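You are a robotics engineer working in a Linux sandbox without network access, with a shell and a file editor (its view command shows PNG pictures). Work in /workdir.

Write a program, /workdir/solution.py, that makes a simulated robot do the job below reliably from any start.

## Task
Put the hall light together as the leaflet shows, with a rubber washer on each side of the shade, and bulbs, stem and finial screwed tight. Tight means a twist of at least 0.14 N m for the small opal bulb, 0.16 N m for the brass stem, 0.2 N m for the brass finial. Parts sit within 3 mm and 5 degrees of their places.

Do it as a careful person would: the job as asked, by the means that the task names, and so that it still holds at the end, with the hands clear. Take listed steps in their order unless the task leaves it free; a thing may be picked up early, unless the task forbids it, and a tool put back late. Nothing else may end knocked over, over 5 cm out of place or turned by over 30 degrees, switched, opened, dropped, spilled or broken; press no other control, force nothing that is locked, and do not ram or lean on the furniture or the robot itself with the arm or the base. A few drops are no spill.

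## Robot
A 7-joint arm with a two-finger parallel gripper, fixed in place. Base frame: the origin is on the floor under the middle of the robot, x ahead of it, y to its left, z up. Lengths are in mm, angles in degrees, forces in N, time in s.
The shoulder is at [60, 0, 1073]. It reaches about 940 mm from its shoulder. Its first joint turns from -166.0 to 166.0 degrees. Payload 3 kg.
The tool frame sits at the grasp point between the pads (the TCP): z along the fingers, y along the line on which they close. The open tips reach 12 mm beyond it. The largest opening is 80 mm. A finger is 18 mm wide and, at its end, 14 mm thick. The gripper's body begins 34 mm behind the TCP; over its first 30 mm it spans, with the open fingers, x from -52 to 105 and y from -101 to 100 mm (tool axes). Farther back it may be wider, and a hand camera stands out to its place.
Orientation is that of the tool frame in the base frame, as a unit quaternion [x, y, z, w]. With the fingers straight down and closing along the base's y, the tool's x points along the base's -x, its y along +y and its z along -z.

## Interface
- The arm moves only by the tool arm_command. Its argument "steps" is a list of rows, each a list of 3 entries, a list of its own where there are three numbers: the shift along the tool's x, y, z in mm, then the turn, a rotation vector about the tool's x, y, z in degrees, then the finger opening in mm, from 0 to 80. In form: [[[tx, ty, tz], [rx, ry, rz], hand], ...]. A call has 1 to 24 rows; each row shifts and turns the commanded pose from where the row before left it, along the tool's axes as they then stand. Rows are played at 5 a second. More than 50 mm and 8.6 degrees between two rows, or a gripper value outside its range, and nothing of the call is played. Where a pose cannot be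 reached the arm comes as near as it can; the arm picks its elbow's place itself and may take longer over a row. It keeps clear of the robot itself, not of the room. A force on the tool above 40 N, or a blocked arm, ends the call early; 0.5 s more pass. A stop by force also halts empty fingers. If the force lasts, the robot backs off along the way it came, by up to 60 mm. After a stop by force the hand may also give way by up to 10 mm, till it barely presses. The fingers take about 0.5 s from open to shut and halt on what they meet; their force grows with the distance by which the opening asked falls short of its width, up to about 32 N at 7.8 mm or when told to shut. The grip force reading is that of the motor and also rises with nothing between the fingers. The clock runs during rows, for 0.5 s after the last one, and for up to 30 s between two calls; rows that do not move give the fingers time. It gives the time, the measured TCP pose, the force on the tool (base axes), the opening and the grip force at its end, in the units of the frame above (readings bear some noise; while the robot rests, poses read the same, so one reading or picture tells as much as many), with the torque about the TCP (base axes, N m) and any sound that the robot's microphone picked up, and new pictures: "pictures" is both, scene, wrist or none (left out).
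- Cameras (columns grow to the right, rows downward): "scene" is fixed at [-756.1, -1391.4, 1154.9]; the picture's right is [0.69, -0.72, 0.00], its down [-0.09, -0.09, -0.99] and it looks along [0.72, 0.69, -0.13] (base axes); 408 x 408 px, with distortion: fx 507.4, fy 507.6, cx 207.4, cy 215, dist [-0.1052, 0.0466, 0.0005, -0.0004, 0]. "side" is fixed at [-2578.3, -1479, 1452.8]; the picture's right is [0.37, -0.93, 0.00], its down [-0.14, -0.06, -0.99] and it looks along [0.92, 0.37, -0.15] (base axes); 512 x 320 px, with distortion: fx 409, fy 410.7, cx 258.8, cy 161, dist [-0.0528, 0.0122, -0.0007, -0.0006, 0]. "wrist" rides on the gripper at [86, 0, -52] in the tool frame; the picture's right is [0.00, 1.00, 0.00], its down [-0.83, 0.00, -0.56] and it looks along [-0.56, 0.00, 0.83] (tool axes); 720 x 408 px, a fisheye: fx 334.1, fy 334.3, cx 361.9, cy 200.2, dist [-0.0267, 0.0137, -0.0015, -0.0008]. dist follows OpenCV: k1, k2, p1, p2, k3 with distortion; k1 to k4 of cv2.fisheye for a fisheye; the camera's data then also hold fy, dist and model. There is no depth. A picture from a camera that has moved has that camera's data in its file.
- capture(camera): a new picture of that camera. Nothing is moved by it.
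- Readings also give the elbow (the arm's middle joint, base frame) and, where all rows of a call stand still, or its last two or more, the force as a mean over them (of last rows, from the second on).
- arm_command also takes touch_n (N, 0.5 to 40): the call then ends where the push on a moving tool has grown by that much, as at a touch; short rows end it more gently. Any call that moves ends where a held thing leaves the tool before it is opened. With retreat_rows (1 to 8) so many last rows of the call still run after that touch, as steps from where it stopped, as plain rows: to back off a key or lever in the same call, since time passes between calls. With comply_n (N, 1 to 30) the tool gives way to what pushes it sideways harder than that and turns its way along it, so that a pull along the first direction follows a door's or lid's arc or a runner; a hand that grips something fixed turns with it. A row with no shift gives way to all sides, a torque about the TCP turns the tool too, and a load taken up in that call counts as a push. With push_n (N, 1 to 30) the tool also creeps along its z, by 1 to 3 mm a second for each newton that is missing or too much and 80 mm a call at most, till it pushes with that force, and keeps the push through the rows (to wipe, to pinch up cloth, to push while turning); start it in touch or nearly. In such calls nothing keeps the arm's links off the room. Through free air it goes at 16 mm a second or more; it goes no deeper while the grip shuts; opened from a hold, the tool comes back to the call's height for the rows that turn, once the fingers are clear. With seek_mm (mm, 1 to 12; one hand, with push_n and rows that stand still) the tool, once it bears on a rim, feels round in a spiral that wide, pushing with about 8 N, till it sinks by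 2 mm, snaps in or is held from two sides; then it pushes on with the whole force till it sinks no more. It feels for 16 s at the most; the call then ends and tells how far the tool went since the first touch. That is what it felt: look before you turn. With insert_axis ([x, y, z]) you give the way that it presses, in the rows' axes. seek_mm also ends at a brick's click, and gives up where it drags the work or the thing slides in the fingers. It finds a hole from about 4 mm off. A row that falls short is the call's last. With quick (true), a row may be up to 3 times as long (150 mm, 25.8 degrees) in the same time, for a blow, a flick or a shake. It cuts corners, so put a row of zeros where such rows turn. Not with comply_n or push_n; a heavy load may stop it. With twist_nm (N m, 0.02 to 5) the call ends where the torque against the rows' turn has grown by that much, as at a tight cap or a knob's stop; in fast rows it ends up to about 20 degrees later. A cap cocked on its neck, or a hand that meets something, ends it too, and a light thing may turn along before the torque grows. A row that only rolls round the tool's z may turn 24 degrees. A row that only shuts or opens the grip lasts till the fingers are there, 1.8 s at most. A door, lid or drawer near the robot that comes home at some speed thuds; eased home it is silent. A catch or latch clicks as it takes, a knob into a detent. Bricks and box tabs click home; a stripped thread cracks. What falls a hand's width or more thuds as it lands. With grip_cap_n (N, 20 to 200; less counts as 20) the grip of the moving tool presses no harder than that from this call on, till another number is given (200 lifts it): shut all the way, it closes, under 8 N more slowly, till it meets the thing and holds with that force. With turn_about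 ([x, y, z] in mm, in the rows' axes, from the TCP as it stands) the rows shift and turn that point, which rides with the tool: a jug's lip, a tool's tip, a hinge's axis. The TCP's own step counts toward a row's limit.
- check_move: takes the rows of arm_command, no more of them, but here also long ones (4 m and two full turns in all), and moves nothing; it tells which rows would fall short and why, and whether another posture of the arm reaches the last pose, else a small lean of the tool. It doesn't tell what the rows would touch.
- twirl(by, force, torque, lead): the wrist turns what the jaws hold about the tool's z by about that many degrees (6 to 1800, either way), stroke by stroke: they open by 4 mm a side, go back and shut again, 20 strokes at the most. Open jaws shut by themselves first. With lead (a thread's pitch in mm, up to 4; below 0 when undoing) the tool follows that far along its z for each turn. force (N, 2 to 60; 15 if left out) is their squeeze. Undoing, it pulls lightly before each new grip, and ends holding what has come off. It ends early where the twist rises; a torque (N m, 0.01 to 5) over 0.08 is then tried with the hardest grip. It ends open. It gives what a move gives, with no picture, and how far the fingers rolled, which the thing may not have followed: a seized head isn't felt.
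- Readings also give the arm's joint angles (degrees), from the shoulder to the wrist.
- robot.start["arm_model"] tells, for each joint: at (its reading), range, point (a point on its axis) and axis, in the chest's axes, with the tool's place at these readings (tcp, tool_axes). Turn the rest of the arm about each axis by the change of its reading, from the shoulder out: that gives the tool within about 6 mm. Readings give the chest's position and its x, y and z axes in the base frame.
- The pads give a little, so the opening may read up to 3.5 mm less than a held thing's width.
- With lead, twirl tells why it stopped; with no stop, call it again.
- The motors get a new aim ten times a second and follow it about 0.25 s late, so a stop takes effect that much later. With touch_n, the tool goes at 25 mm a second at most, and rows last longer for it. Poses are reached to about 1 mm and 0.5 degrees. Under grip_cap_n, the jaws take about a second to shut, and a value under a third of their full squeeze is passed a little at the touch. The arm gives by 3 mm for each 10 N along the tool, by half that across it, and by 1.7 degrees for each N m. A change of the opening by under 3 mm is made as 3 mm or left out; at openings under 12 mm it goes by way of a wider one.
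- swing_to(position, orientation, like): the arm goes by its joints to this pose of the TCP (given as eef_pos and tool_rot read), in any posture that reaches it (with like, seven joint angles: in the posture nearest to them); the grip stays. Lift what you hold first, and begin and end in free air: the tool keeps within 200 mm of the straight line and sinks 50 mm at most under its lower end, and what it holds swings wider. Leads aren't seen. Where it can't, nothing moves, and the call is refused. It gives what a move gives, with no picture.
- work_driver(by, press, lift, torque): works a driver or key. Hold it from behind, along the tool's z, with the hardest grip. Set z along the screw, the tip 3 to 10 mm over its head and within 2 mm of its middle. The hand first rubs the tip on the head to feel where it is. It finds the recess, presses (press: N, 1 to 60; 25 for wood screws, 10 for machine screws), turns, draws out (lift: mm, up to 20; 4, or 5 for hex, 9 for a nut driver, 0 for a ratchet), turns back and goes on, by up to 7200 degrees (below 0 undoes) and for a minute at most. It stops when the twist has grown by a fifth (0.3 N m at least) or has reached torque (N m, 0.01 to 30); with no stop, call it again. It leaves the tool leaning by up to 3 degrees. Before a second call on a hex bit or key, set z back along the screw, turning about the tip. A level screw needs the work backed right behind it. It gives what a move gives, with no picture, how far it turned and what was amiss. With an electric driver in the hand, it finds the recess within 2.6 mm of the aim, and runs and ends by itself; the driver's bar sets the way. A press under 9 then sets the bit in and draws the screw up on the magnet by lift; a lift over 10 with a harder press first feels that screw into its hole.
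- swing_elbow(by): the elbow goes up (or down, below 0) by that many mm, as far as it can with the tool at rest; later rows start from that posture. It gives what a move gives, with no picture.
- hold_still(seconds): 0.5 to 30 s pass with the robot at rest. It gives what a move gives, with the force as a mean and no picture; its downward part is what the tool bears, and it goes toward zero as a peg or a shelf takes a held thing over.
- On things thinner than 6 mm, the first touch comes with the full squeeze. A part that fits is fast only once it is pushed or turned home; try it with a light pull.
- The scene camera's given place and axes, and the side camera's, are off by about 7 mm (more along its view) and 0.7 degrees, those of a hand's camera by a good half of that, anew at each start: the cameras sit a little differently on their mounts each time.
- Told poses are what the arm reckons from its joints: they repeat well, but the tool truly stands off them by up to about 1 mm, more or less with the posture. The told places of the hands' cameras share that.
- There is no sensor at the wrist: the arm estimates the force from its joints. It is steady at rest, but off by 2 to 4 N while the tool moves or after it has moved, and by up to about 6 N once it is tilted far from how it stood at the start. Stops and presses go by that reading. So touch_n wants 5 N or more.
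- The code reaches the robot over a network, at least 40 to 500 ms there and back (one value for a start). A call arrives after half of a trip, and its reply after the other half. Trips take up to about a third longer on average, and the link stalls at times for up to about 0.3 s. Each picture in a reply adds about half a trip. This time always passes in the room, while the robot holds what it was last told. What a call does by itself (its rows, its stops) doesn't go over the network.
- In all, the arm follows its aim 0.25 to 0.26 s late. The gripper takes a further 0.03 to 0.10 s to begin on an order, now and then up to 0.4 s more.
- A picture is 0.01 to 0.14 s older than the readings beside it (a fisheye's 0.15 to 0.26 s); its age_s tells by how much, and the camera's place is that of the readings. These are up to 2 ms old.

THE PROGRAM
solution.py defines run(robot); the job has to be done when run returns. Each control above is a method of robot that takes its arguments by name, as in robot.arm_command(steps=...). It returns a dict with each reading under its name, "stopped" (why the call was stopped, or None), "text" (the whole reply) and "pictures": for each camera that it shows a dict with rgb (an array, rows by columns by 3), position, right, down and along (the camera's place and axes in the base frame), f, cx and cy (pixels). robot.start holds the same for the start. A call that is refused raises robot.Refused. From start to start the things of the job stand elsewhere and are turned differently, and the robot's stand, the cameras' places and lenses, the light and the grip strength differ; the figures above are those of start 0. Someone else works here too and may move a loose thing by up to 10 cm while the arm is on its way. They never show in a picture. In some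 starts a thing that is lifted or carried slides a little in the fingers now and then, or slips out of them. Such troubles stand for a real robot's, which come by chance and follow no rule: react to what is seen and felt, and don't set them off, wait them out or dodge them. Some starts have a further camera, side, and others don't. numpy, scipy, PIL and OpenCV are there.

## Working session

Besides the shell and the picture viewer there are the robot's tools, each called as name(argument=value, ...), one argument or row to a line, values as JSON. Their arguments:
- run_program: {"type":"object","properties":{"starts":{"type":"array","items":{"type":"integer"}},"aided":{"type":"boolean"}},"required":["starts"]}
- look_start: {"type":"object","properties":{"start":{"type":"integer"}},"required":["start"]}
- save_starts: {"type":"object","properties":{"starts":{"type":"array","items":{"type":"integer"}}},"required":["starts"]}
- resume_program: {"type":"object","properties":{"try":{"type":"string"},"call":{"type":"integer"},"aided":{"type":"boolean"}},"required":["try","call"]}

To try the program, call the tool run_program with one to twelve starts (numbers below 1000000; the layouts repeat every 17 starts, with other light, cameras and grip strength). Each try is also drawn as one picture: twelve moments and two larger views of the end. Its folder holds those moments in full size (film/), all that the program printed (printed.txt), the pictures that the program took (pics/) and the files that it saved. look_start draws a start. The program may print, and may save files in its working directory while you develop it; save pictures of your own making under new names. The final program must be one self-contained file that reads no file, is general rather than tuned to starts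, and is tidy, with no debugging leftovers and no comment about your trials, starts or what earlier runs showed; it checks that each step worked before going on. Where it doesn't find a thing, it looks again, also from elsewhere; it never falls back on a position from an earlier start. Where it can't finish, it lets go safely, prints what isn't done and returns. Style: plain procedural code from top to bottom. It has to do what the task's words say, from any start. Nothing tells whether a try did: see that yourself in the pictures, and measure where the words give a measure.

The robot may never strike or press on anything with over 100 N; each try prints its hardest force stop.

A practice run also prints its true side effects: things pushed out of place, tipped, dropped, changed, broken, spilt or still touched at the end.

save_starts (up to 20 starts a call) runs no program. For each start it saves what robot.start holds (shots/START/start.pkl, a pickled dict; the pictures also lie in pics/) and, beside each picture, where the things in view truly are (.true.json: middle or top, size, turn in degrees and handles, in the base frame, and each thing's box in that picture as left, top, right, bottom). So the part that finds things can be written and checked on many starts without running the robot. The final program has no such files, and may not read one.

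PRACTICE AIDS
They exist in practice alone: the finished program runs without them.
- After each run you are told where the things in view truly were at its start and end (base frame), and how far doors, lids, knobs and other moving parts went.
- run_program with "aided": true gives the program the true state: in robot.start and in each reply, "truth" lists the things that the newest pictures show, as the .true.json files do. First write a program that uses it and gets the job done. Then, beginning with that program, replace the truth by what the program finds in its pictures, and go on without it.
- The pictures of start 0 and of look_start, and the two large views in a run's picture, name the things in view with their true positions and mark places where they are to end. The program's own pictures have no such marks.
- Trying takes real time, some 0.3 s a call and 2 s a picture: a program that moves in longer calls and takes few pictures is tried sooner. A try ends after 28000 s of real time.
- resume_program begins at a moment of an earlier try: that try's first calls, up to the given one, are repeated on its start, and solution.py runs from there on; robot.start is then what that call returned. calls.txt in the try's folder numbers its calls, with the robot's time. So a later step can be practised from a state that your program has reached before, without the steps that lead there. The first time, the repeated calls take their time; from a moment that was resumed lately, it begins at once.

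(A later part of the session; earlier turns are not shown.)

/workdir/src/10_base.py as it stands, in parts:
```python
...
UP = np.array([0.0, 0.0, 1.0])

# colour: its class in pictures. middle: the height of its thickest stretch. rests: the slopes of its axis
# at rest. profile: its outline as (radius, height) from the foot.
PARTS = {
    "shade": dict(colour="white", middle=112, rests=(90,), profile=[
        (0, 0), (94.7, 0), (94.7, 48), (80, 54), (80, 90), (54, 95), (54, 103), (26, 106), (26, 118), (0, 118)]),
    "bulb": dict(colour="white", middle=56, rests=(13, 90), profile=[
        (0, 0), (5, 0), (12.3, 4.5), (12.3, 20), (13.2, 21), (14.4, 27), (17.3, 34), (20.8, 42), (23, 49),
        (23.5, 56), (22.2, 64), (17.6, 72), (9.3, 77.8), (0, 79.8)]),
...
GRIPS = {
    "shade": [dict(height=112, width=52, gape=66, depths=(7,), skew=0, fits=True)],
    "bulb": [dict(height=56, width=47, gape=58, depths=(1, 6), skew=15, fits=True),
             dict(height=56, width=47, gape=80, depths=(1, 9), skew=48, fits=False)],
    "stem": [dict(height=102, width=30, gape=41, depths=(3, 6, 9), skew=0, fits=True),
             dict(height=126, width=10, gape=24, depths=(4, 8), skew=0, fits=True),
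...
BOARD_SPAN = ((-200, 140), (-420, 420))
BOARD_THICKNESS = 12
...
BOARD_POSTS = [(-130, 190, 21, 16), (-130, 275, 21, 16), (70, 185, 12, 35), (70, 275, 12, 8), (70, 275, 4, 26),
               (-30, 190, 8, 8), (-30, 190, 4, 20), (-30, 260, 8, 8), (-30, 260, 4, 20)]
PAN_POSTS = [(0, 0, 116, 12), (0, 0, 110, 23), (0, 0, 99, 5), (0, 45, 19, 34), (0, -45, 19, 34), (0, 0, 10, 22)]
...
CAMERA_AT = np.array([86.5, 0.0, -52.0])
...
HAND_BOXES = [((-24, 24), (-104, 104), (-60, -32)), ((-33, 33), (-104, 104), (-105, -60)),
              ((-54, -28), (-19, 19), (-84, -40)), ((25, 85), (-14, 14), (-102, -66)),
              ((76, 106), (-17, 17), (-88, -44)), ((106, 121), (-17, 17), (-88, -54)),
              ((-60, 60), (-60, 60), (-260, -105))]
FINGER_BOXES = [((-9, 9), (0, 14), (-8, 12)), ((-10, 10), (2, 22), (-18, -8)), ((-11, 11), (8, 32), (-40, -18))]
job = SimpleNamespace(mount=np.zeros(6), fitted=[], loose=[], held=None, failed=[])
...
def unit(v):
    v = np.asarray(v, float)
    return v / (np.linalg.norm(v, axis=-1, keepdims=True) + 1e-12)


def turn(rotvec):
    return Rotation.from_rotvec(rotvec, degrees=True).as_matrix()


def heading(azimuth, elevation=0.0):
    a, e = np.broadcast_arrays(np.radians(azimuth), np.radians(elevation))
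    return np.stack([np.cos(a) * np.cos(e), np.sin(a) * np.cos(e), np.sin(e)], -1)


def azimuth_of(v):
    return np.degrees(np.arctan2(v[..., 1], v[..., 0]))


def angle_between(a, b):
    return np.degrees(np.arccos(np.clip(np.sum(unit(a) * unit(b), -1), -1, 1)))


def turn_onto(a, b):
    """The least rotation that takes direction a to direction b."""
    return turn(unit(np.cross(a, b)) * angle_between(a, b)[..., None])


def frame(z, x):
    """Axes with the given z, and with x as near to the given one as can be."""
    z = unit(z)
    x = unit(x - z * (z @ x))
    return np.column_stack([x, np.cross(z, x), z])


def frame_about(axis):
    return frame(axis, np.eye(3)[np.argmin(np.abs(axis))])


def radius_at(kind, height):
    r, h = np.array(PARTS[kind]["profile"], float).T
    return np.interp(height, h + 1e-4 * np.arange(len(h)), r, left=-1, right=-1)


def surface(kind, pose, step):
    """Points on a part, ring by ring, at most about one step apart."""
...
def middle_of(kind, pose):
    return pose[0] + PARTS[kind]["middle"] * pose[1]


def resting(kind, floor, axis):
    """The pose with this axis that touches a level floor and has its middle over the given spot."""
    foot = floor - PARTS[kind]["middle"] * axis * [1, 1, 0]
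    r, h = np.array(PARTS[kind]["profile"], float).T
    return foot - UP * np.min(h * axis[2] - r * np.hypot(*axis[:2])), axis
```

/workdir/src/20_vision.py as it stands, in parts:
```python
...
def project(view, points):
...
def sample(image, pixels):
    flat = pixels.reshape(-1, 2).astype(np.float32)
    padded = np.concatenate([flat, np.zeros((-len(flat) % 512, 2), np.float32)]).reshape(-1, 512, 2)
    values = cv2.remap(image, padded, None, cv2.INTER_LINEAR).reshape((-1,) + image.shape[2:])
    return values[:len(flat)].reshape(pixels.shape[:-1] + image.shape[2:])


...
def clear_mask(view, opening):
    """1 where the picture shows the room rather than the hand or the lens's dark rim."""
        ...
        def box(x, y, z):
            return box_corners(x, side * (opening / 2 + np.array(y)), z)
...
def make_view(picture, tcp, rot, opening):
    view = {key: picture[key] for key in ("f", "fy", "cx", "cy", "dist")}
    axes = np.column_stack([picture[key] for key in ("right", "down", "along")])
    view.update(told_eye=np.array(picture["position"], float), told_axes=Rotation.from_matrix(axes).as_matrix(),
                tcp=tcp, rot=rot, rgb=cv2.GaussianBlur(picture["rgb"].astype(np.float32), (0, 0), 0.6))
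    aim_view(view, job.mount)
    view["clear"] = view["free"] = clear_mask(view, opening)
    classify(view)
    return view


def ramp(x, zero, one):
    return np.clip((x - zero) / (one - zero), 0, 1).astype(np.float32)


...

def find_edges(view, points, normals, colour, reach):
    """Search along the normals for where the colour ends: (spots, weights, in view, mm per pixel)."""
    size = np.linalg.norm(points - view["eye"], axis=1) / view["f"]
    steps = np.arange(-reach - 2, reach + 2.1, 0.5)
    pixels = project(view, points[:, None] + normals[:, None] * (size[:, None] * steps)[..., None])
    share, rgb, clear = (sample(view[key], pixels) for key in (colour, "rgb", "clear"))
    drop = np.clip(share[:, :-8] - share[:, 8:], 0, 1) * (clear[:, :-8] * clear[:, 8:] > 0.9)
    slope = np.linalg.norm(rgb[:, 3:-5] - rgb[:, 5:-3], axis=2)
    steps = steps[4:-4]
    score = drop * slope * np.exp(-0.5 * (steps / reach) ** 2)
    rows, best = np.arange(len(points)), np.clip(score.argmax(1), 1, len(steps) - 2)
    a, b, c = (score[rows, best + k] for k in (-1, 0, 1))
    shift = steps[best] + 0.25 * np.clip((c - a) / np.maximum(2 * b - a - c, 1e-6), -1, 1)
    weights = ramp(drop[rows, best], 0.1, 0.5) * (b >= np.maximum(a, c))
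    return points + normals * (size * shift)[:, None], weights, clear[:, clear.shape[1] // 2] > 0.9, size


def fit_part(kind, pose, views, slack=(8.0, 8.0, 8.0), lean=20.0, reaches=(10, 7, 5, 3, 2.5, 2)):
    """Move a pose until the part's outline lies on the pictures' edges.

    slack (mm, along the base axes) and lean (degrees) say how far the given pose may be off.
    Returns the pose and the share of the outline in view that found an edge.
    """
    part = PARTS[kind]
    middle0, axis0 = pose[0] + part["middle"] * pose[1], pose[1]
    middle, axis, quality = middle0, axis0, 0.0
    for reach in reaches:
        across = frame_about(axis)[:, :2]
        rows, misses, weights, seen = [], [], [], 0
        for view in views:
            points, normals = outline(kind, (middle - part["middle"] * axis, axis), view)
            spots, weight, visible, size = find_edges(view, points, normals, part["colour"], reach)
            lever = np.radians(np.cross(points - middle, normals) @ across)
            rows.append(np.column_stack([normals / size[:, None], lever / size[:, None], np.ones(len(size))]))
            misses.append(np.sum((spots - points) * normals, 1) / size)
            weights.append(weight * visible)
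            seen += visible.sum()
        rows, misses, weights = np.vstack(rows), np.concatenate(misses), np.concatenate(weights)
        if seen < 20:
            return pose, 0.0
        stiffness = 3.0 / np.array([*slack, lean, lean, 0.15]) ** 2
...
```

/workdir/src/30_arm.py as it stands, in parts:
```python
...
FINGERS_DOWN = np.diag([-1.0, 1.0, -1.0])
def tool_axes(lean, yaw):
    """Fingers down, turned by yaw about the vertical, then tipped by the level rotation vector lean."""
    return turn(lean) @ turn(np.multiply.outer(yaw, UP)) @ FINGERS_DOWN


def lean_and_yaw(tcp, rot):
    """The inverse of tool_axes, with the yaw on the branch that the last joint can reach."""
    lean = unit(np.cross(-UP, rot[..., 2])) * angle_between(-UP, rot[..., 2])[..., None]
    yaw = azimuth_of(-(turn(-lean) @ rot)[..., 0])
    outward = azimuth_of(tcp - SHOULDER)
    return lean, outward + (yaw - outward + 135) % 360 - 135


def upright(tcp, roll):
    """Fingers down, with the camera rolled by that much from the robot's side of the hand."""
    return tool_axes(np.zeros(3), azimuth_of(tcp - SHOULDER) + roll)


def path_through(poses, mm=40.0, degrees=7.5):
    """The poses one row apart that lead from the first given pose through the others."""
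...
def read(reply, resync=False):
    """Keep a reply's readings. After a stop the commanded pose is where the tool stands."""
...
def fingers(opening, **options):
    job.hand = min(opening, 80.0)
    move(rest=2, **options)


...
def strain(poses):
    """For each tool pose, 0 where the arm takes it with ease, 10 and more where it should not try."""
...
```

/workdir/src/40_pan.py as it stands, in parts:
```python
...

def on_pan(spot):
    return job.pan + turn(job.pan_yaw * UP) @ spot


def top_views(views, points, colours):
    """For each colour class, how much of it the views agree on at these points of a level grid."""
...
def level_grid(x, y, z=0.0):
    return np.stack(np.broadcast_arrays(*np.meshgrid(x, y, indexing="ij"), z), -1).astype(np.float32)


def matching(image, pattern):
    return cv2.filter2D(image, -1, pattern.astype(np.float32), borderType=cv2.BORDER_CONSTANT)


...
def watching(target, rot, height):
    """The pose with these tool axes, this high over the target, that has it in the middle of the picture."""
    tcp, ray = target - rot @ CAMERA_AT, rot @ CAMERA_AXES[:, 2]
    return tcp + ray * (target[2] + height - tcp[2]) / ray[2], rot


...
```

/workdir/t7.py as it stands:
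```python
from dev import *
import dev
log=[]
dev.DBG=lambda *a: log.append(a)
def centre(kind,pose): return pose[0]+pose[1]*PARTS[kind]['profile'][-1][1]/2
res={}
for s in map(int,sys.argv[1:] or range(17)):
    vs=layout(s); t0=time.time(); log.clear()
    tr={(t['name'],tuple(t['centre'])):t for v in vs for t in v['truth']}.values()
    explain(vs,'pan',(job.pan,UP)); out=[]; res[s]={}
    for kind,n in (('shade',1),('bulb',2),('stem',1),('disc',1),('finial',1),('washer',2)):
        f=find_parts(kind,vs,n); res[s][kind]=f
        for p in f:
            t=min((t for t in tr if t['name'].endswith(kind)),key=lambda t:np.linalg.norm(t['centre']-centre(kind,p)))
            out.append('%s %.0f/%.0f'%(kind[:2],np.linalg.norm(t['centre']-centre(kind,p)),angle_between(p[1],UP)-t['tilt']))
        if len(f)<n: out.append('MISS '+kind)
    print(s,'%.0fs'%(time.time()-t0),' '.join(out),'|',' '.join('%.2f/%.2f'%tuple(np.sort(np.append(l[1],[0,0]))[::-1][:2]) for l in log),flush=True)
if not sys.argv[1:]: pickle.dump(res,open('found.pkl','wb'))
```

View /workdir/v/a.png

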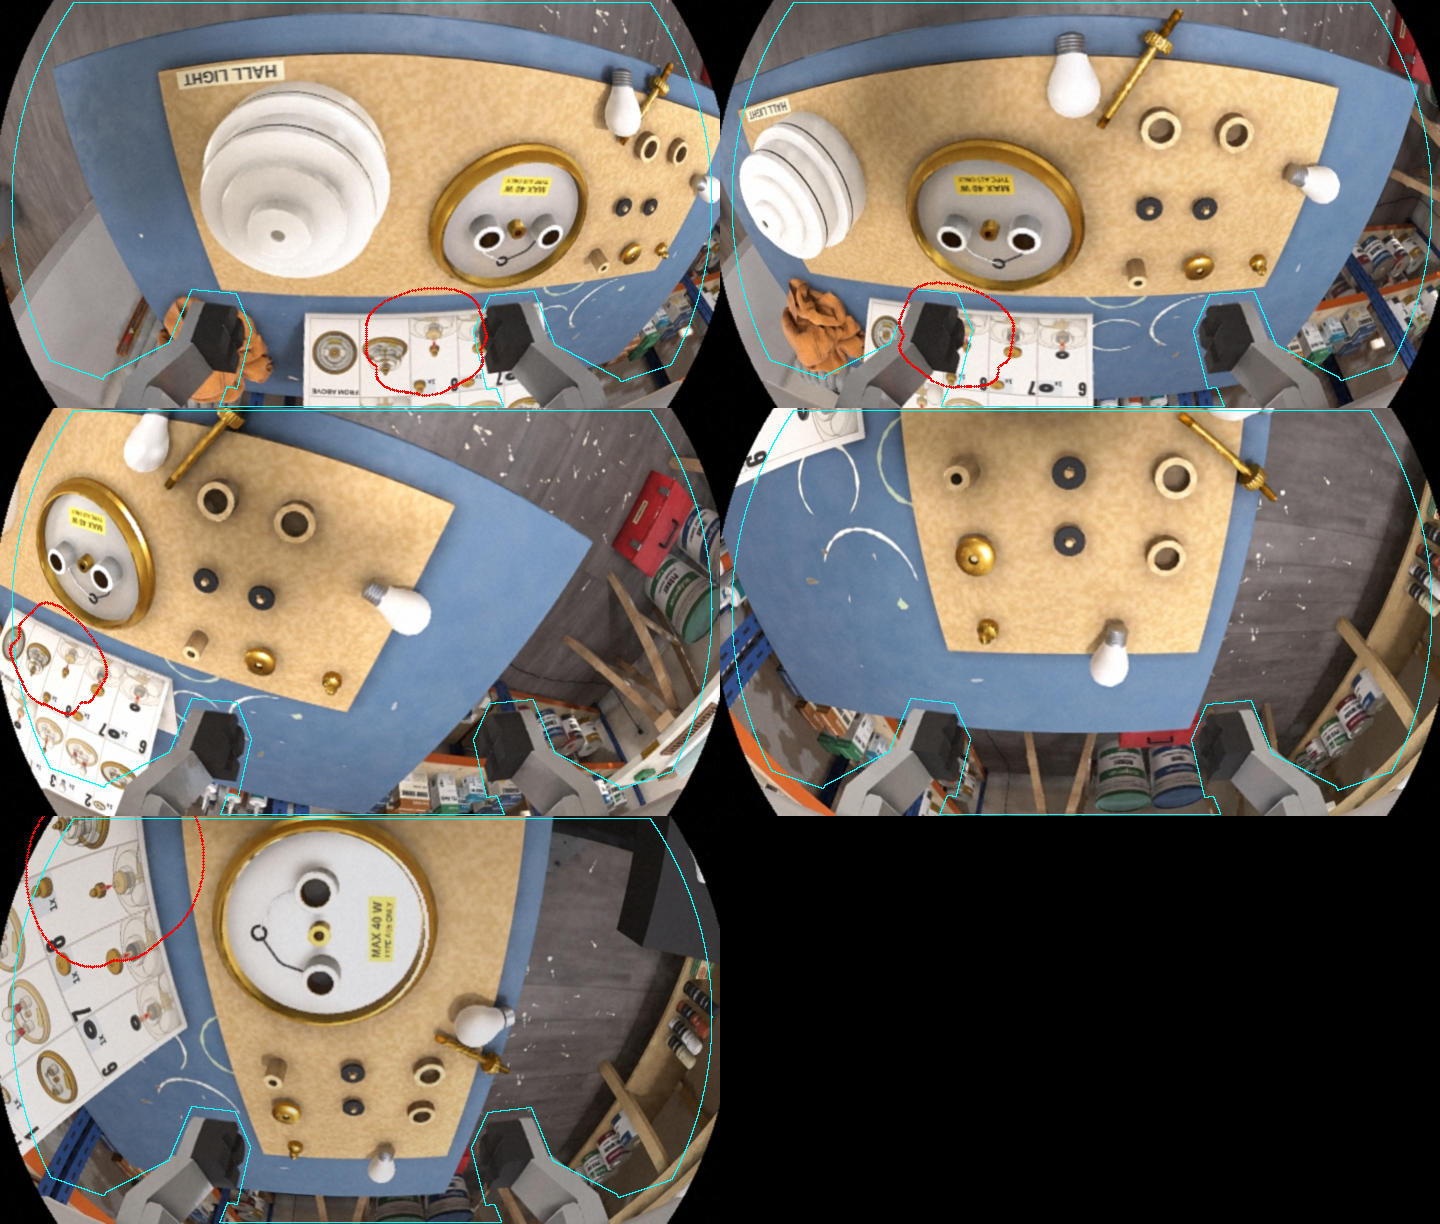

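```bash
cd /workdir && python3 - <<'E'
p='src/10_base.py'; s=open(p).read()
s=s.replace('middle=112','middle=55').replace("middle: the height of its thickest stretch.","middle: the height of the middle of its bulk.")
open(p,'w').write(s)

p='src/20_vision.py'; s=open(p).read()
s=s.replace('''    view["clear"] = view["free"] = clear_mask(view, opening)
''','''    view["clear"] = view["free"] = clear_mask(view, opening)
    view["things"] = fitted_parts() + ([(job.held.kind, in_room((tcp, rot), job.held.local))] if job.held else [])
''')
a=s.index('def find_edges'); b=s.index('def fit_part')
s=s[:a]+'''def hidden(view, points, kind):
    """Which points lie behind fitted or held parts of other kinds."""
    behind = np.zeros(len(points), bool)
    rays = points + np.linspace(0.004, 0.9, 120)[:, None, None] * (view["eye"] - points)
    for other, (foot, axis) in view["things"]:
        if other != kind:
            local = (rays - foot) @ frame_about(axis)
            behind |= (np.hypot(local[..., 0], local[..., 1]) < radius_at(other, local[..., 2]) + 0.9).any(0)
    return behind


def find_edges(view, points, normals, colour, reach, any_edge=0.0):
    """Search along the normals for where the colour ends: (spots, weights, in view, mm per pixel).

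    any_edge (0 to 1) lets an edge count that has the same colour class on both sides.
    """
    size = np.linalg.norm(points - view["eye"], axis=1) / view["f"]
    steps = np.arange(-reach - 2, reach + 2.1, 0.5)
    pixels = project(view, points[:, None] + normals[:, None] * (size[:, None] * steps)[..., None])
    share, rgb, clear = (sample(view[key], pixels) for key in (colour, "rgb", "clear"))
    slope = np.linalg.norm(rgb[:, 3:-5] - rgb[:, 5:-3], axis=2)
    drop = np.maximum(share[:, :-8] - share[:, 8:], any_edge * ramp(slope, 2, 8))
    drop *= clear[:, :-8] * clear[:, 8:] > 0.9
    steps = steps[4:-4]
    score = drop * slope * np.exp(-0.5 * (steps / reach) ** 2)
    rows, best = np.arange(len(points)), np.clip(score.argmax(1), 1, len(steps) - 2)
    a, b, c = (score[rows, best + k] for k in (-1, 0, 1))
    shift = steps[best] + 0.25 * np.clip((c - a) / np.maximum(2 * b - a - c, 1e-6), -1, 1)
    weights = ramp(drop[rows, best], 0.1, 0.5) * (b >= np.maximum(a, c))
    return points + normals * (size * shift)[:, None], weights, clear[:, clear.shape[1] // 2] > 0.9, size


'''+s[b:]
s=s.replace("reaches=(10, 7, 5, 3, 2.5, 2)):\n    \"\"\"Move","reaches=(10, 7, 5, 3, 2.5, 2), any_edge=0.0):\n    \"\"\"Move")
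s=s.replace('''find_edges(view, points, normals, part["colour"], reach)
''','''find_edges(view, points, normals, part["colour"], reach, any_edge)
            visible &= ~hidden(view, points, kind)
''')
s=s.replace("radius_at(other, local[..., 2]) + 0.9","radius_at(other, local[..., 2])")
open(p,'w').write(s)

p='src/10_base.py'; s=open(p).read()
s=s.replace('''def resting(kind''','''def in_tool(hand, pose):
    return (pose[0] - hand[0]) @ hand[1], pose[1] @ hand[1]


def in_room(hand, local):
    return hand[0] + hand[1] @ local[0], hand[1] @ local[1]


def on_pan(spot):
    return job.pan + turn(job.pan_yaw * UP) @ spot


def fitted_parts():
    return [(step["kind"], (on_pan(step["seat"]), UP)) for step in job.fitted]


def resting(kind''')
open(p,'w').write(s)
E
cat > src/50_parts.py <<'E'


# ---------------------------------------------------------------- finding the loose parts

def silhouette(view, kind, pose):
    mask = np.zeros(view["clear"].shape, np.uint8)
    rings = np.round(project(view, surface(kind, pose, 12)) * 4).astype(np.int32)
    for one, two in zip(rings, rings[1:]):
        cv2.fillConvexPoly(mask, cv2.convexHull(np.vstack([one, two])), 1, shift=2)
    return mask


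def explain(views, things):
    """Take the pixels of known things out of the search for others."""
    for view in views:
        for kind, pose in things:
            view["free"] = view["free"] * (1 - cv2.dilate(silhouette(view, kind, pose), np.ones((5, 5))))


def evidence(kind, pose, views):
    """How much more of the part's colour there is inside its silhouettes than just around them."""
    sums = np.zeros((2, 3))
    for view in views:
        mask = silhouette(view, kind, pose)
        inside = cv2.erode(mask, np.ones((3, 3))) > 0
        around = cv2.dilate(mask, np.ones((11, 11))) > cv2.dilate(mask, np.ones((3, 3)))
        for row, region in zip(sums, (inside, around)):
            free = view["free"][region]
            row += [np.sum(free * view[PARTS[kind]["colour"]][region]), free.sum(), view["clear"][region].sum()]
    inside, around = sums[:, 0] / (sums[:, 1] + 20)
    return (inside - 0.6 * around) * ramp(sums[0, 1] / (sums[0, 2] + 1), 0.15, 0.5)


def on_board(points):
    return (points - job.board) @ job.board_axes


def floor_under(points):
    """The height of the board, or of the bench beside it."""
    a, b, _ = np.moveaxis(on_board(points), -1, 0)
    beside = (a < BOARD_SPAN[0][0]) | (a > BOARD_SPAN[0][1]) | (abs(b) > BOARD_SPAN[1][1])
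    return job.board[2] - BOARD_THICKNESS * beside


def rating(kind, fit, views):
    """How well a fitted pose is borne out by the pictures, and by having something to rest on."""
    points = surface(kind, fit[0], 6)
    gap = np.min(points[..., 2] - floor_under(points))
    excess = max(-gap - 2, gap - (10 if kind in ("washer", "disc") else 4), 0)
    return fit[1] * evidence(kind, fit[0], views) * (0.5 + 0.5 * np.exp(-(excess / 5) ** 2))


def seeds(kind, views, count, near=None, step=2.5):
    """Rough poses at which the views show something of this part's colour and shape."""
    if near is None:
        flat = level_grid(np.arange(-330, 260, step), np.arange(-560, 600, step))
        allowed = flat[..., 0] > BOARD_SPAN[0][0] - (0 if kind == "shade" else 70)
    else:
        flat = level_grid(*[np.arange(-200, 200, step)] * 2)
        allowed = np.linalg.norm(flat, axis=2) < 45
        flat = flat + on_board(near) * [1, 1, 0]
    grid = job.board + flat @ job.board_axes.T
    poses, scores, maps = [], [], {}
    for slope in PARTS[kind]["rests"]:
        for azimuth in (0,) if slope == 90 else range(0, 360, 9 if kind == "stem" else 30):
            pose = resting(kind, np.zeros(3), heading(azimuth, slope))
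            points = surface(kind, pose, 2).reshape(-1, 3)
            half = int(np.abs(points[:, :2]).max() / step) + 7
            mask = np.zeros((2 * half + 1, 2 * half + 1), np.uint8)
            mask[tuple(np.round(points[:, :2] / step + half).astype(int).T)] = 1
            band = cv2.dilate(mask, np.ones((9, 9))) - cv2.dilate(mask, np.ones((3, 3)))
            for floor in (-12, -2, 8):
                height = round((floor + middle_of(kind, pose)[2]) / 2) * 2
                if height not in maps:
                    maps[height] = top_views(views, grid + height * UP, (PARTS[kind]["colour"],))[0]
                score = matching(maps[height], mask / mask.sum() - band / band.sum()) * allowed
                peaks = (score >= cv2.dilate(score, np.ones((15, 15)))) & (score > max(0.12, 0.4 * score.max()))
                axis = job.board_axes @ heading(azimuth, slope)
                poses += [(spot + floor * UP, axis) for spot in grid[peaks]]
                scores += list(score[peaks])
    chosen, size = [], 0.6 * PARTS[kind]["profile"][-1][1] + 20
    for spot, axis in (poses[i] for i in np.argsort(scores)[::-1]):
        others = [other for place, other in chosen if np.linalg.norm(place - spot) < size]
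        if len(chosen) < count and len(others) < 5 and all(angle_between(axis, other) > 55 for other in others):
            chosen.append((spot, axis))
    return [resting(kind, *seed) for seed in chosen]


def find_parts(kind, views, wanted, guess=None):
    """Up to so many loose parts of one kind, the surest first; with a guessed pose, only around that."""
    lies = len(PARTS[kind]["rests"]) > 1
    reaches = (20, 14, 9, 6, 4, 2) if kind == "shade" else (8, 6, 4, 3, 2)
    if guess is None:
        starts = seeds(kind, views, wanted * (12 if lies else 4))
    else:
        starts, reaches = [guess] + seeds(kind, views, 5, middle_of(kind, guess)), (12,) + reaches
    fits = [fit_part(kind, start, views, lean=12 if lies else 3, reaches=reaches) for start in starts]
    found = []
    for _ in range(wanted):
        scores = [rating(kind, fit, views) for fit in fits]
        if max(scores, default=0) > 0.25:
            found.append(fits.pop(np.argmax(scores))[0])
            explain(views, [(kind, found[-1])])
    return found
E
cat > src/60_plan.py <<'E'


# ---------------------------------------------------------------- planning

MAP_CORNER, MAP_STEP = np.array([-420.0, -720.0]), 2.0
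MARGINS, MARGIN_COSTS = (2, 5, 9, 16), np.array([100, 3, 1.2, 0.5])


def map_obstacles(but=None):
    """Heights of all that stands on the bench, grown sideways by each of the margins."""
    flat = level_grid(np.arange(MAP_CORNER[0], 580, MAP_STEP), np.arange(MAP_CORNER[1], 720, MAP_STEP))
    grid = job.board + flat @ job.board_axes.T
    height = floor_under(grid) - job.board[2]
    leaflet = np.minimum(1.7 * (flat[..., 0] - BOARD_SPAN[0][1]), 270)
    height = np.where((leaflet > 0) & (abs(flat[..., 1]) < 310), leaflet, height)
    for x, y, radius, top in BOARD_POSTS:
        height = np.where(np.hypot(flat[..., 0] - x, flat[..., 1] - y) < radius, top, height)
    for x, y, radius, top in PAN_POSTS:
        height = np.where(np.linalg.norm((grid - on_pan([x, y, 0]))[..., :2], axis=2) < radius, top, height)
    for kind, pose in job.loose + fitted_parts() + ([but] if but else []):
        points = on_board(surface(kind, pose, 1.3).reshape(-1, 3))
        cells = np.clip(np.round((points[:, :2] - MAP_CORNER) / MAP_STEP), 0, np.array(height.shape) - 1)
        np.maximum.at(height, tuple(cells.astype(int).T), points[:, 2])
    radius = np.linalg.norm(level_grid(*[np.arange(-8, 9) * MAP_STEP] * 2), axis=2)
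    job.heights = np.dstack([cv2.dilate(height.astype(np.float32), np.uint8(radius <= margin)) for margin in MARGINS])


def box_points(box, step):
    spans = [np.linspace(low, high, int((high - low) / step) + 2) for low, high in box]
    points = np.stack(np.meshgrid(*spans), -1).reshape(-1, 3)
    return points[(points[..., None] == np.array(box)).any((1, 2))]


def hand_points(opening):
    finger = np.vstack([box_points(box, 5) for box in FINGER_BOXES]) + [0, opening / 2, 0]
    body = [box_points(box, 14 if box[2][1] > -100 else 30) for box in HAND_BOXES]
    return np.vstack([finger, finger * [1, -1, 1], *body])


def headroom(poses, points):
    """For each tool pose and each margin, the least height of these tool points over the obstacles."""
    rooms = []
    for first in range(0, len(poses), 300):
        tcp, rot = (np.array(column) for column in zip(*poses[first:first + 300]))
        local = np.float32(points) @ np.float32(job.board_axes.T @ rot).transpose(0, 2, 1)
        local += on_board(tcp)[:, None]
        cells = np.clip((local[..., :2] - MAP_CORNER) / MAP_STEP + 0.5, 0, np.array(job.heights.shape[:2]) - 1)
        rooms.append(np.min(local[..., 2:] - job.heights[tuple(np.moveaxis(cells.astype(int), 2, 0))], axis=1))
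    return np.vstack(rooms)


def awkwardness(poses, opening):
    """What speaks against coming down from above to these poses: the arm's strain and the lack of room."""
    cost = np.maximum(strain(poses), strain([(tcp + 60 * UP, rot) for tcp, rot in poses]))
    easy = np.flatnonzero(cost < 12)
    if len(easy):
        cost[easy] += (headroom([poses[i] for i in easy], hand_points(opening)) < 0.6) @ MARGIN_COSTS
    cost[cost >= 12] += 20
    return cost


def pinched(points, opening):
    """Whether any of each row of tool points lies inside the hand or the fingers."""
    x, y, z = np.moveaxis(points, -1, 0)
    boxes = HAND_BOXES + [(a, np.add(b, opening / 2 + 2.5), c) for a, b, c in FINGER_BOXES]
    return np.any([(a[0] < x) & (x < a[1]) & (b[0] < abs(y)) & (abs(y) < b[1]) & (c[0] < z) & (z < c[1])
                   for a, b, c in boxes], axis=(0, 2))


def grasps(kind, pose, grip):
    """Tool poses that take the part in this grip, with what each costs by itself."""
    axis, centre = pose[1], pose[0] + grip["height"] * pose[1]
    banks = (0,) if axis[2] > 0.9 else (-20, -10, 0, 10, 20)
    yaw, pitch, bank = (a.ravel() for a in np.meshgrid(np.arange(0, 360, 10.0), np.arange(-45, 51, 5.0), banks))
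    rot = tool_axes(np.zeros(3), yaw) @ turn(np.outer(pitch, [0, 1, 0])) @ turn(np.outer(bank, [1, 0, 0]))
    skew = 90 - angle_between(rot[..., 1], axis)
    rot = turn(unit(np.cross(axis, rot[..., 1])) * np.clip(skew, -5, 5)[:, None]) @ rot
    skew = np.maximum(np.abs(skew) - 5, 0)
    cost = 0.05 * skew + 0.05 * np.abs(bank) + (pitch / 45) ** 2
    keep = skew <= (grip["skew"] if axis[2] < 0.9 else 0)
    rot, cost = rot[keep], cost[keep]
    solid = np.float32(surface(kind, pose, 10 if kind == "shade" else 4).reshape(-1, 3) - centre) @ np.float32(rot)
    poses, costs = [], []
    for rank, depth in enumerate(grip["depths"]):
        keep = ~pinched(solid + np.float32(depth * UP), grip["gape"] if grip["skew"] else grip["width"])
        poses += [(centre - depth * axes[:, 2], axes) for axes in rot[keep]]
        costs += list(0.4 * rank + cost[keep])
    return poses, np.array(costs)


def attitudes(local, slope, step=10):
    """Tool axes, all the way round the vertical, that give the held part's axis this slope."""
    axis = FINGERS_DOWN @ local[1]
    tip = turn_onto(axis, heading(azimuth_of(axis), slope))
    return turn(np.outer(np.arange(0, 360, step), UP)) @ tip @ FINGERS_DOWN


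def tilt_of(rot):
    return angle_between(rot[:, 2], -UP)


def laying_slopes(kind):
    """The slopes at which a part may be let go, with their costs. A finial topples onto its foot."""
    return {90: 0, 70: 0.4, 55: 1, 45: 2.5, -21: 9} if kind == "finial" else {PARTS[kind]["rests"][0]: 0}


def plan_seating(step, local, gape):
    """The best tool axes with which to bring the held part to its place, and their cost."""
    foot = on_pan([*step["seat"][:2], max(step["mouth"] - 8, step["stand"])])
    poses = [(foot - rot @ local[0], rot) for rot in attitudes(local, 90)]
    cost = awkwardness(poses, gape) + (tilt_of(poses[0][1]) / 50) ** 3
    cost = cost + 0.1 * np.minimum(np.roll(cost, 1) + np.roll(cost, -1), 10)
    return poses[cost.argmin()][1], cost.min()


def plan_grasp(step, pose):
    """The tool pose and the grip for picking a part up, and whether it can go to its place like that."""
    kind, options = step["kind"], []
    for rank, grip in enumerate(GRIPS[kind]):
        hands, costs = grasps(kind, pose, grip)
        if hands and rank * 1.5 < min((option[0] for option in options), default=99) + 2:
            costs += awkwardness(hands, grip["gape"]) + rank * 1.5
            for tcp, rot in job.failed:
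                costs += [2 * (np.linalg.norm(tcp - hand[0]) < 30 and np.trace(rot.T @ hand[1]) > 2.8) for hand in hands]
            options += [(cost, hand, grip) for cost, hand in zip(costs, hands) if cost < 20]
    if not options:
        raise RuntimeError(f"there is no way to grip the {kind} where it is")
    best, plan, seating = np.inf, None, {}
    for cost, hand, grip in sorted(options, key=lambda option: option[0]):
        if cost > best:
            break
        local = in_tool(hand, pose)
        key = (grip["height"], grip["fits"], *np.round(local[1] * 14))
        if key not in seating:
            laying = min(extra + (tilt_of(attitudes(local, slope, 360)[0]) / 30) ** 2
                         for slope, extra in laying_slopes(kind).items())
            seating[key] = (plan_seating(step, local, grip["gape"])[1] if grip["fits"] else np.inf, laying + 6)
        if cost + min(seating[key]) < best:
            best, plan = cost + min(seating[key]), (hand, grip, seating[key][0] <= seating[key][1])
    return plan


def plan_laying(kind, local, gape):
    """A tool pose that lays the held part on a free spot, from where it is easy to take again."""
    spots = level_grid(np.arange(-160, 101, 26), np.arange(-360, 361, 30)).reshape(-1, 3)
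    spots = job.board + spots @ job.board_axes.T
    solid = surface(kind, local, 10).reshape(-1, 3)
    hands, retakes, costs = [], [], []
    for slope, extra in laying_slopes(kind).items():
        for rot in attitudes(local, slope, 20):
            axis = rot @ local[1]
            offset = resting(kind, np.zeros(3), axis)[0] - rot @ local[0]
            poses = [(spot + offset, rot) for spot in spots]
            outline_of = (spots + offset)[:, None] + 1.2 * solid @ rot.T
            free = np.all(floor_under(outline_of) == job.board[2], axis=1) & (headroom(poses, solid)[:, -1] > -1)
            for tcp in (spots + offset)[free]:
                middle = middle_of(kind, in_room((tcp, rot), local))
                lying = frame(heading(azimuth_of(-axis), -52), -axis * [1, 1, 0])
                hands.append((tcp + 4 * UP, rot))
                retakes.append((middle + 7 * UP, upright(middle, 45) if slope >= 45 else lying))
                costs.append(extra + np.linalg.norm(middle - job.tcp) / 600 + abs(on_board(middle)[0] + 60) / 200)
    if not hands:
        raise RuntimeError(f"there is no free spot for the {kind}")
    costs = costs + awkwardness(hands, gape) + np.minimum(awkwardness(retakes, GRIPS[kind][0]["gape"]), 12)
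    tcp, rot = hands[costs.argmin()]
    return tcp - 4 * UP, rot


def plan_views(target, count):
    """Tool poses that show a spot from near by and from different sides."""
    poses = [watching(target, upright(target, roll) @ turn([0, pitch, 0]), height)
             for roll in range(-60, 171, 23) for pitch in (-15, 0, 20, 35) for height in (70, 100, 140, 190)]
    sights = np.array([tcp + rot @ CAMERA_AT - target for tcp, rot in poses])
    cost = strain(poses) + np.maximum(20 - headroom(poses, hand_points(80))[:, -1], 0)
    cost += np.linalg.norm(sights, axis=1) / 80 + [tilt_of(rot) / 60 for _, rot in poses]
    cost += [Rotation.from_matrix(job.rot.T @ rot).magnitude() / 8 for _, rot in poses]
    chosen = []
    for _ in range(count):
        chosen.append(cost.argmin())
        cost += 4 * ramp(angle_between(sights, sights[chosen[-1]]), 50, 10)
    return [poses[i] for i in chosen]


def plan_route(goal):
    """The lowest way to the goal that goes up, over everything in between, and down again."""
    points = np.vstack([hand_points(job.opening), hand_points(max(job.opening, job.hand))])
    if job.held:
        points = np.vstack([points, surface(job.held.kind, job.held.local, 8).reshape(-1, 3)])
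    best, route = np.inf, None
    for lift in range(30, 351, 20):
        ends = [(np.append(tcp[:2], max(tcp[2], job.board[2] + lift)), rot) for tcp, rot in (job.aim, goal)]
        level = tool_axes(np.zeros(3), np.mean([lean_and_yaw(*end)[1] for end in ends]))
        for extra, way in enumerate((ends, [ends[0], ((ends[0][0] + ends[1][0]) / 2, level), ends[1]])):
            path = path_through(way, 10, 4)
            short = np.maximum(14 - headroom(path, points)[:-1, -1], 0).max(initial=0)
            cost = short + 0.5 * extra + lift / 100 + 0.3 * strain(path).max()
            if cost < best:
                best, route = cost, way
        if best < lift / 100 + 0.2:
            break
    return route + [goal]
E
sed -i 's/def map_obstacles(but=None)/def map_obstacles(also=())/; s/fitted_parts() + (\[but\] if but else \[\])/fitted_parts() + list(also)/' src/60_plan.py
python3 - <<'E'
p='/workdir/src/40_pan.py'; s=open(p).read()
s=s.replace('''def on_pan(spot):
    return job.pan + turn(job.pan_yaw * UP) @ spot


''','')
open(p,'w').write(s)
p='/workdir/t7.py'; s=open(p).read()
s=s.replace("explain(vs,'pan',(job.pan,UP))","explain(vs,[('pan',(job.pan,UP))])")
s=s.replace("dev.DBG=lambda *a: log.append(a)","")
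open(p,'w').write(s)
E
python3 t7.py
```

```text
0 5s sh 1/0 bu 2/1 bu 2/-2 st 1/-1 di 1/1 fi 1/1 wa 1/2 wa 1/2 | 
1 5s sh 1/1 bu 1/1 bu 5/11 st 3/1 di 2/1 fi 3/1 wa 1/1 wa 2/1 | 
2 5s sh 2/0 bu 1/0 bu 3/-1 st 1/-0 di 3/1 fi 2/3 wa 2/2 wa 2/2 | 
3 5s sh 1/0 bu 2/1 bu 2/1 st 0/-0 di 1/1 fi 4/5 wa 1/2 wa 1/2 | 
4 5s sh 2/1 bu 1/1 bu 1/1 st 1/0 di 1/2 fi 1/3 wa 1/1 wa 1/1 | 
5 5s sh 1/0 bu 2/-2 bu 0/0 st 1/-0 di 1/1 fi 2/3 wa 1/1 wa 1/1 | 
6 5s sh 1/0 bu 1/1 bu 2/-1 st 1/0 di 1/1 fi 1/2 wa 1/2 wa 1/1 | 
7 5s sh 1/0 bu 1/1 bu 1/1 st 2/0 di 1/1 fi 1/1 wa 1/1 wa 0/-17 | 
8 5s sh 2/1 bu 1/1 bu 4/7 st 2/-0 di 1/2 fi 1/2 wa 1/2 wa 1/2 | 
9 5s sh 1/0 bu 2/2 bu 1/1 st 1/0 di 1/2 fi 1/3 wa 1/2 wa 2/2 | 
10 5s sh 1/0 bu 2/1 bu 1/-1 st 3/-1 di 1/1 fi 1/4 wa 1/1 wa 1/1 | 
11 5s sh 3/1 bu 3/-0 bu 4/7 st 1/-0 di 1/2 fi 2/5 wa 2/2 wa 2/2 | 
12 5s sh 2/1 bu 6/12 bu 1/1 st 2/-1 di 2/2 fi 2/2 wa 2/2 wa 2/2 | 
13 5s sh 1/0 bu 2/2 bu 1/2 st 2/0 di 2/1 fi 1/4 wa 2/2 wa 2/2 | 
14 5s sh 1/1 bu 3/4 bu 1/1 st 1/-0 di 1/1 fi 2/2 wa 1/2 wa 1/2 | 
15 5s sh 1/0 bu 1/1 bu 2/1 st 1/-0 di 1/1 fi 1/1 wa 1/1 wa 1/1 | 
16 5s sh 1/0 bu 2/0 bu 1/2 st 2/0 di 2/1 fi 13/109 wa 2/2 wa 2/2 | 
```

```bash
cd /workdir && grep -h twirl runs/01[2-8]_start4/printed.txt | cut -c1-520 | tail -14; grep -h -i "reach" runs/0*/printed.txt runs/0*/log.txt | cut -c1-400 | head -5
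```

```text
#1 179s twirl {'by': 60, 'force': 15, 'torque': 0.25, 'lead': 3.6} h  [535.1, 172.8, 822.2] tilt 0 F [-1.1, 1.1, -1.1] T [-0.11, -0.23, -0.02] op 69.8 0.0 J [37, 20, -15, 136, 12, 26, 69] ['fingers rolled: 2.0', 'strokes: 2', 'stopped: the twist at the wrist rose to the torque asked for']
#3 191s twirl {'by': 60, 'force': 15, 'torque': 0.3, 'lead': 3.6} h  [534.9, 173.0, 822.3] tilt 0 F [0.0, 1.4, -2.8] T [-0.08, 0.12, 0.06] op 69.7 0.1 J [38, 20, -16, 136, 14, 26, 77] ['fingers rolled: 2.0', 'strokes: 2', 'stopped: the twist at the wrist rose to the torque asked for']
#5 204s twirl {'by': 60, 'force': 15, 'torque': 0.4, 'lead': 3.6} h  [534.8, 173.0, 822.3] tilt 0 F [0.0, 0.8, -1.8] T [0.02, -0.05, 0.13] op 69.1 0.0 J [39, 20, -17, 136, 15, 25, 82] ['fingers rolled: 2.0', 'strokes: 2', 'stopped: the twist at the wrist rose to the torque asked for']
#7 216s twirl {'by': 60, 'force': 15, 'torque': 0.5, 'lead': 3.6} h  [534.7, 172.6, 822.3] tilt 0 F [-0.6, 0.4, -0.4] T [-0.01, 0.04, 0.05] op 70.0 0.0 J [40, 21, -19, 136, 16, 26, 90] ['fingers rolled: 2.0', 'strokes: 2', 'stopped: the twist at the wrist rose to the torque asked for']
#9 240s twirl {'by': 60, 'force': 15, 'torque': 0.7, 'lead': 3.6} h  [534.4, 172.9, 822.5] tilt 0 F [0.0, 0.4, -2.9] T [0.02, 0.1, 0.06] op 69.6 0.1 J [48, 22, -25, 136, 22, 26, 97] ['fingers rolled: 60.0', 'strokes: 3']
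#11 254s twirl {'by': 60, 'force': 15, 'torque': 1.0, 'lead': 3.6} h  [532.9, 172.4, 822.6] tilt 0 F [0.5, 0.3, -1.2] T [0.05, 0.07, 0.09] op 68.9 0.0 J [53, 22, -30, 136, 26, 27, 92] ['fingers rolled: 60.0', 'strokes: 2']
#3 247s twirl {'by': 720, 'force': 15, 'torque': 0.3, 'lead': 1.0} h  [536.4, 217.1, 875.4] tilt 1 F [-1.4, 0.5, -1.1] T [-0.1, -0.14, 0.0] op 44.5 0.1 J [53, 16, -28, 132, 14, 35, 80] ['fingers rolled: 720.0', 'strokes: 5']
#5 303s twirl {'by': 720, 'force': 15, 'torque': 0.3, 'lead': 1.0} h  [536.4, 218.0, 874.1] tilt 1 F [0.2, 1.0, -0.6] T [-0.12, 0.04, 0.15] op 44.7 0.0 J [47, 16, -22, 132, 11, 35, 23] ['fingers rolled: 671.0', 'strokes: 6', 'stopped: the twist at the wrist rose to the torque asked for']
#59 471s twirl {'by': 720, 'force': 15, 'torque': 0.35, 'lead': 1.0} h  [536.2, 217.6, 911.2] tilt 1 F [-0.4, 0.9, -1.4] T [-0.04, 0.09, 0.1] op 40.7 0.0 J [58, 12, -33, 132, 11, 38, 112] ['fingers rolled: 720.0', 'strokes: 5']
#61 521s twirl {'by': 720, 'force': 15, 'torque': 0.35, 'lead': 1.0} h  [536.0, 217.8, 909.0] tilt 1 F [-1.6, 0.9, -1.3] T [-0.09, -0.12, 0.09] op 38.7 0.0 J [57, 12, -32, 132, 12, 38, 112] ['fingers rolled: 720.0', 'strokes: 5']
#63 571s twirl {'by': 720, 'force': 15, 'torque': 0.35, 'lead': 1.0} h  [536.1, 217.2, 906.8] tilt 1 F [-1.1, 1.5, 0.0] T [-0.17, -0.02, 0.08] op 38.7 0.0 J [57, 12, -32, 132, 12, 38, 111] ['fingers rolled: 720.0', 'strokes: 5']
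#65 591s twirl {'by': 720, 'force': 15, 'torque': 0.35, 'lead': 1.0} h  [535.8, 217.1, 906.8] tilt 1 F [-0.4, 0.9, -1.4] T [0.01, -0.07, 0.09] op 38.9 0.0 J [35, 10, -10, 133, 4, 36, -42] ['fingers rolled: 12.0', 'strokes: 2', 'stopped: the twist at the wrist rose to the torque asked for']
check [760, 545, 765] {'stopped': None, 'text': 'would fall short: row 1 (row 1: the arm is stretched; short by 102.0 mm and 0.0 degrees; no clear posture reaches the last pose from here)', 'would fall short': 'row 1 (row 1: the arm is stretched; short by 102.0 mm and 0.0 degrees; no clear posture reaches the last pose from here)'}
check [600, 500, 765] {'stopped': None, 'text': 'every row is in reach', 'every row is in reach': ''}
check [540, 220, 1000] {'stopped': None, 'text': 'every row is in reach', 'every row is in reach': ''}
check [760, 545, 765] {'stopped': None, 'text': 'every row is in reach', 'every row is in reach': ''}
check [760, 545, 765] {'stopped': None, 'text': 'would fall short: row 1 (row 1: joint 7 at its end (1 is at the shoulder); short by 35.0 mm and 12.0 degrees; another posture of the arm reaches the last pose)', 'would fall short': 'row 1 (row 1: joint 7 at its end (1 is at the shoulder); short by 35.0 mm and 12.0 degrees; another posture of the arm reaches the last pose)'}
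```

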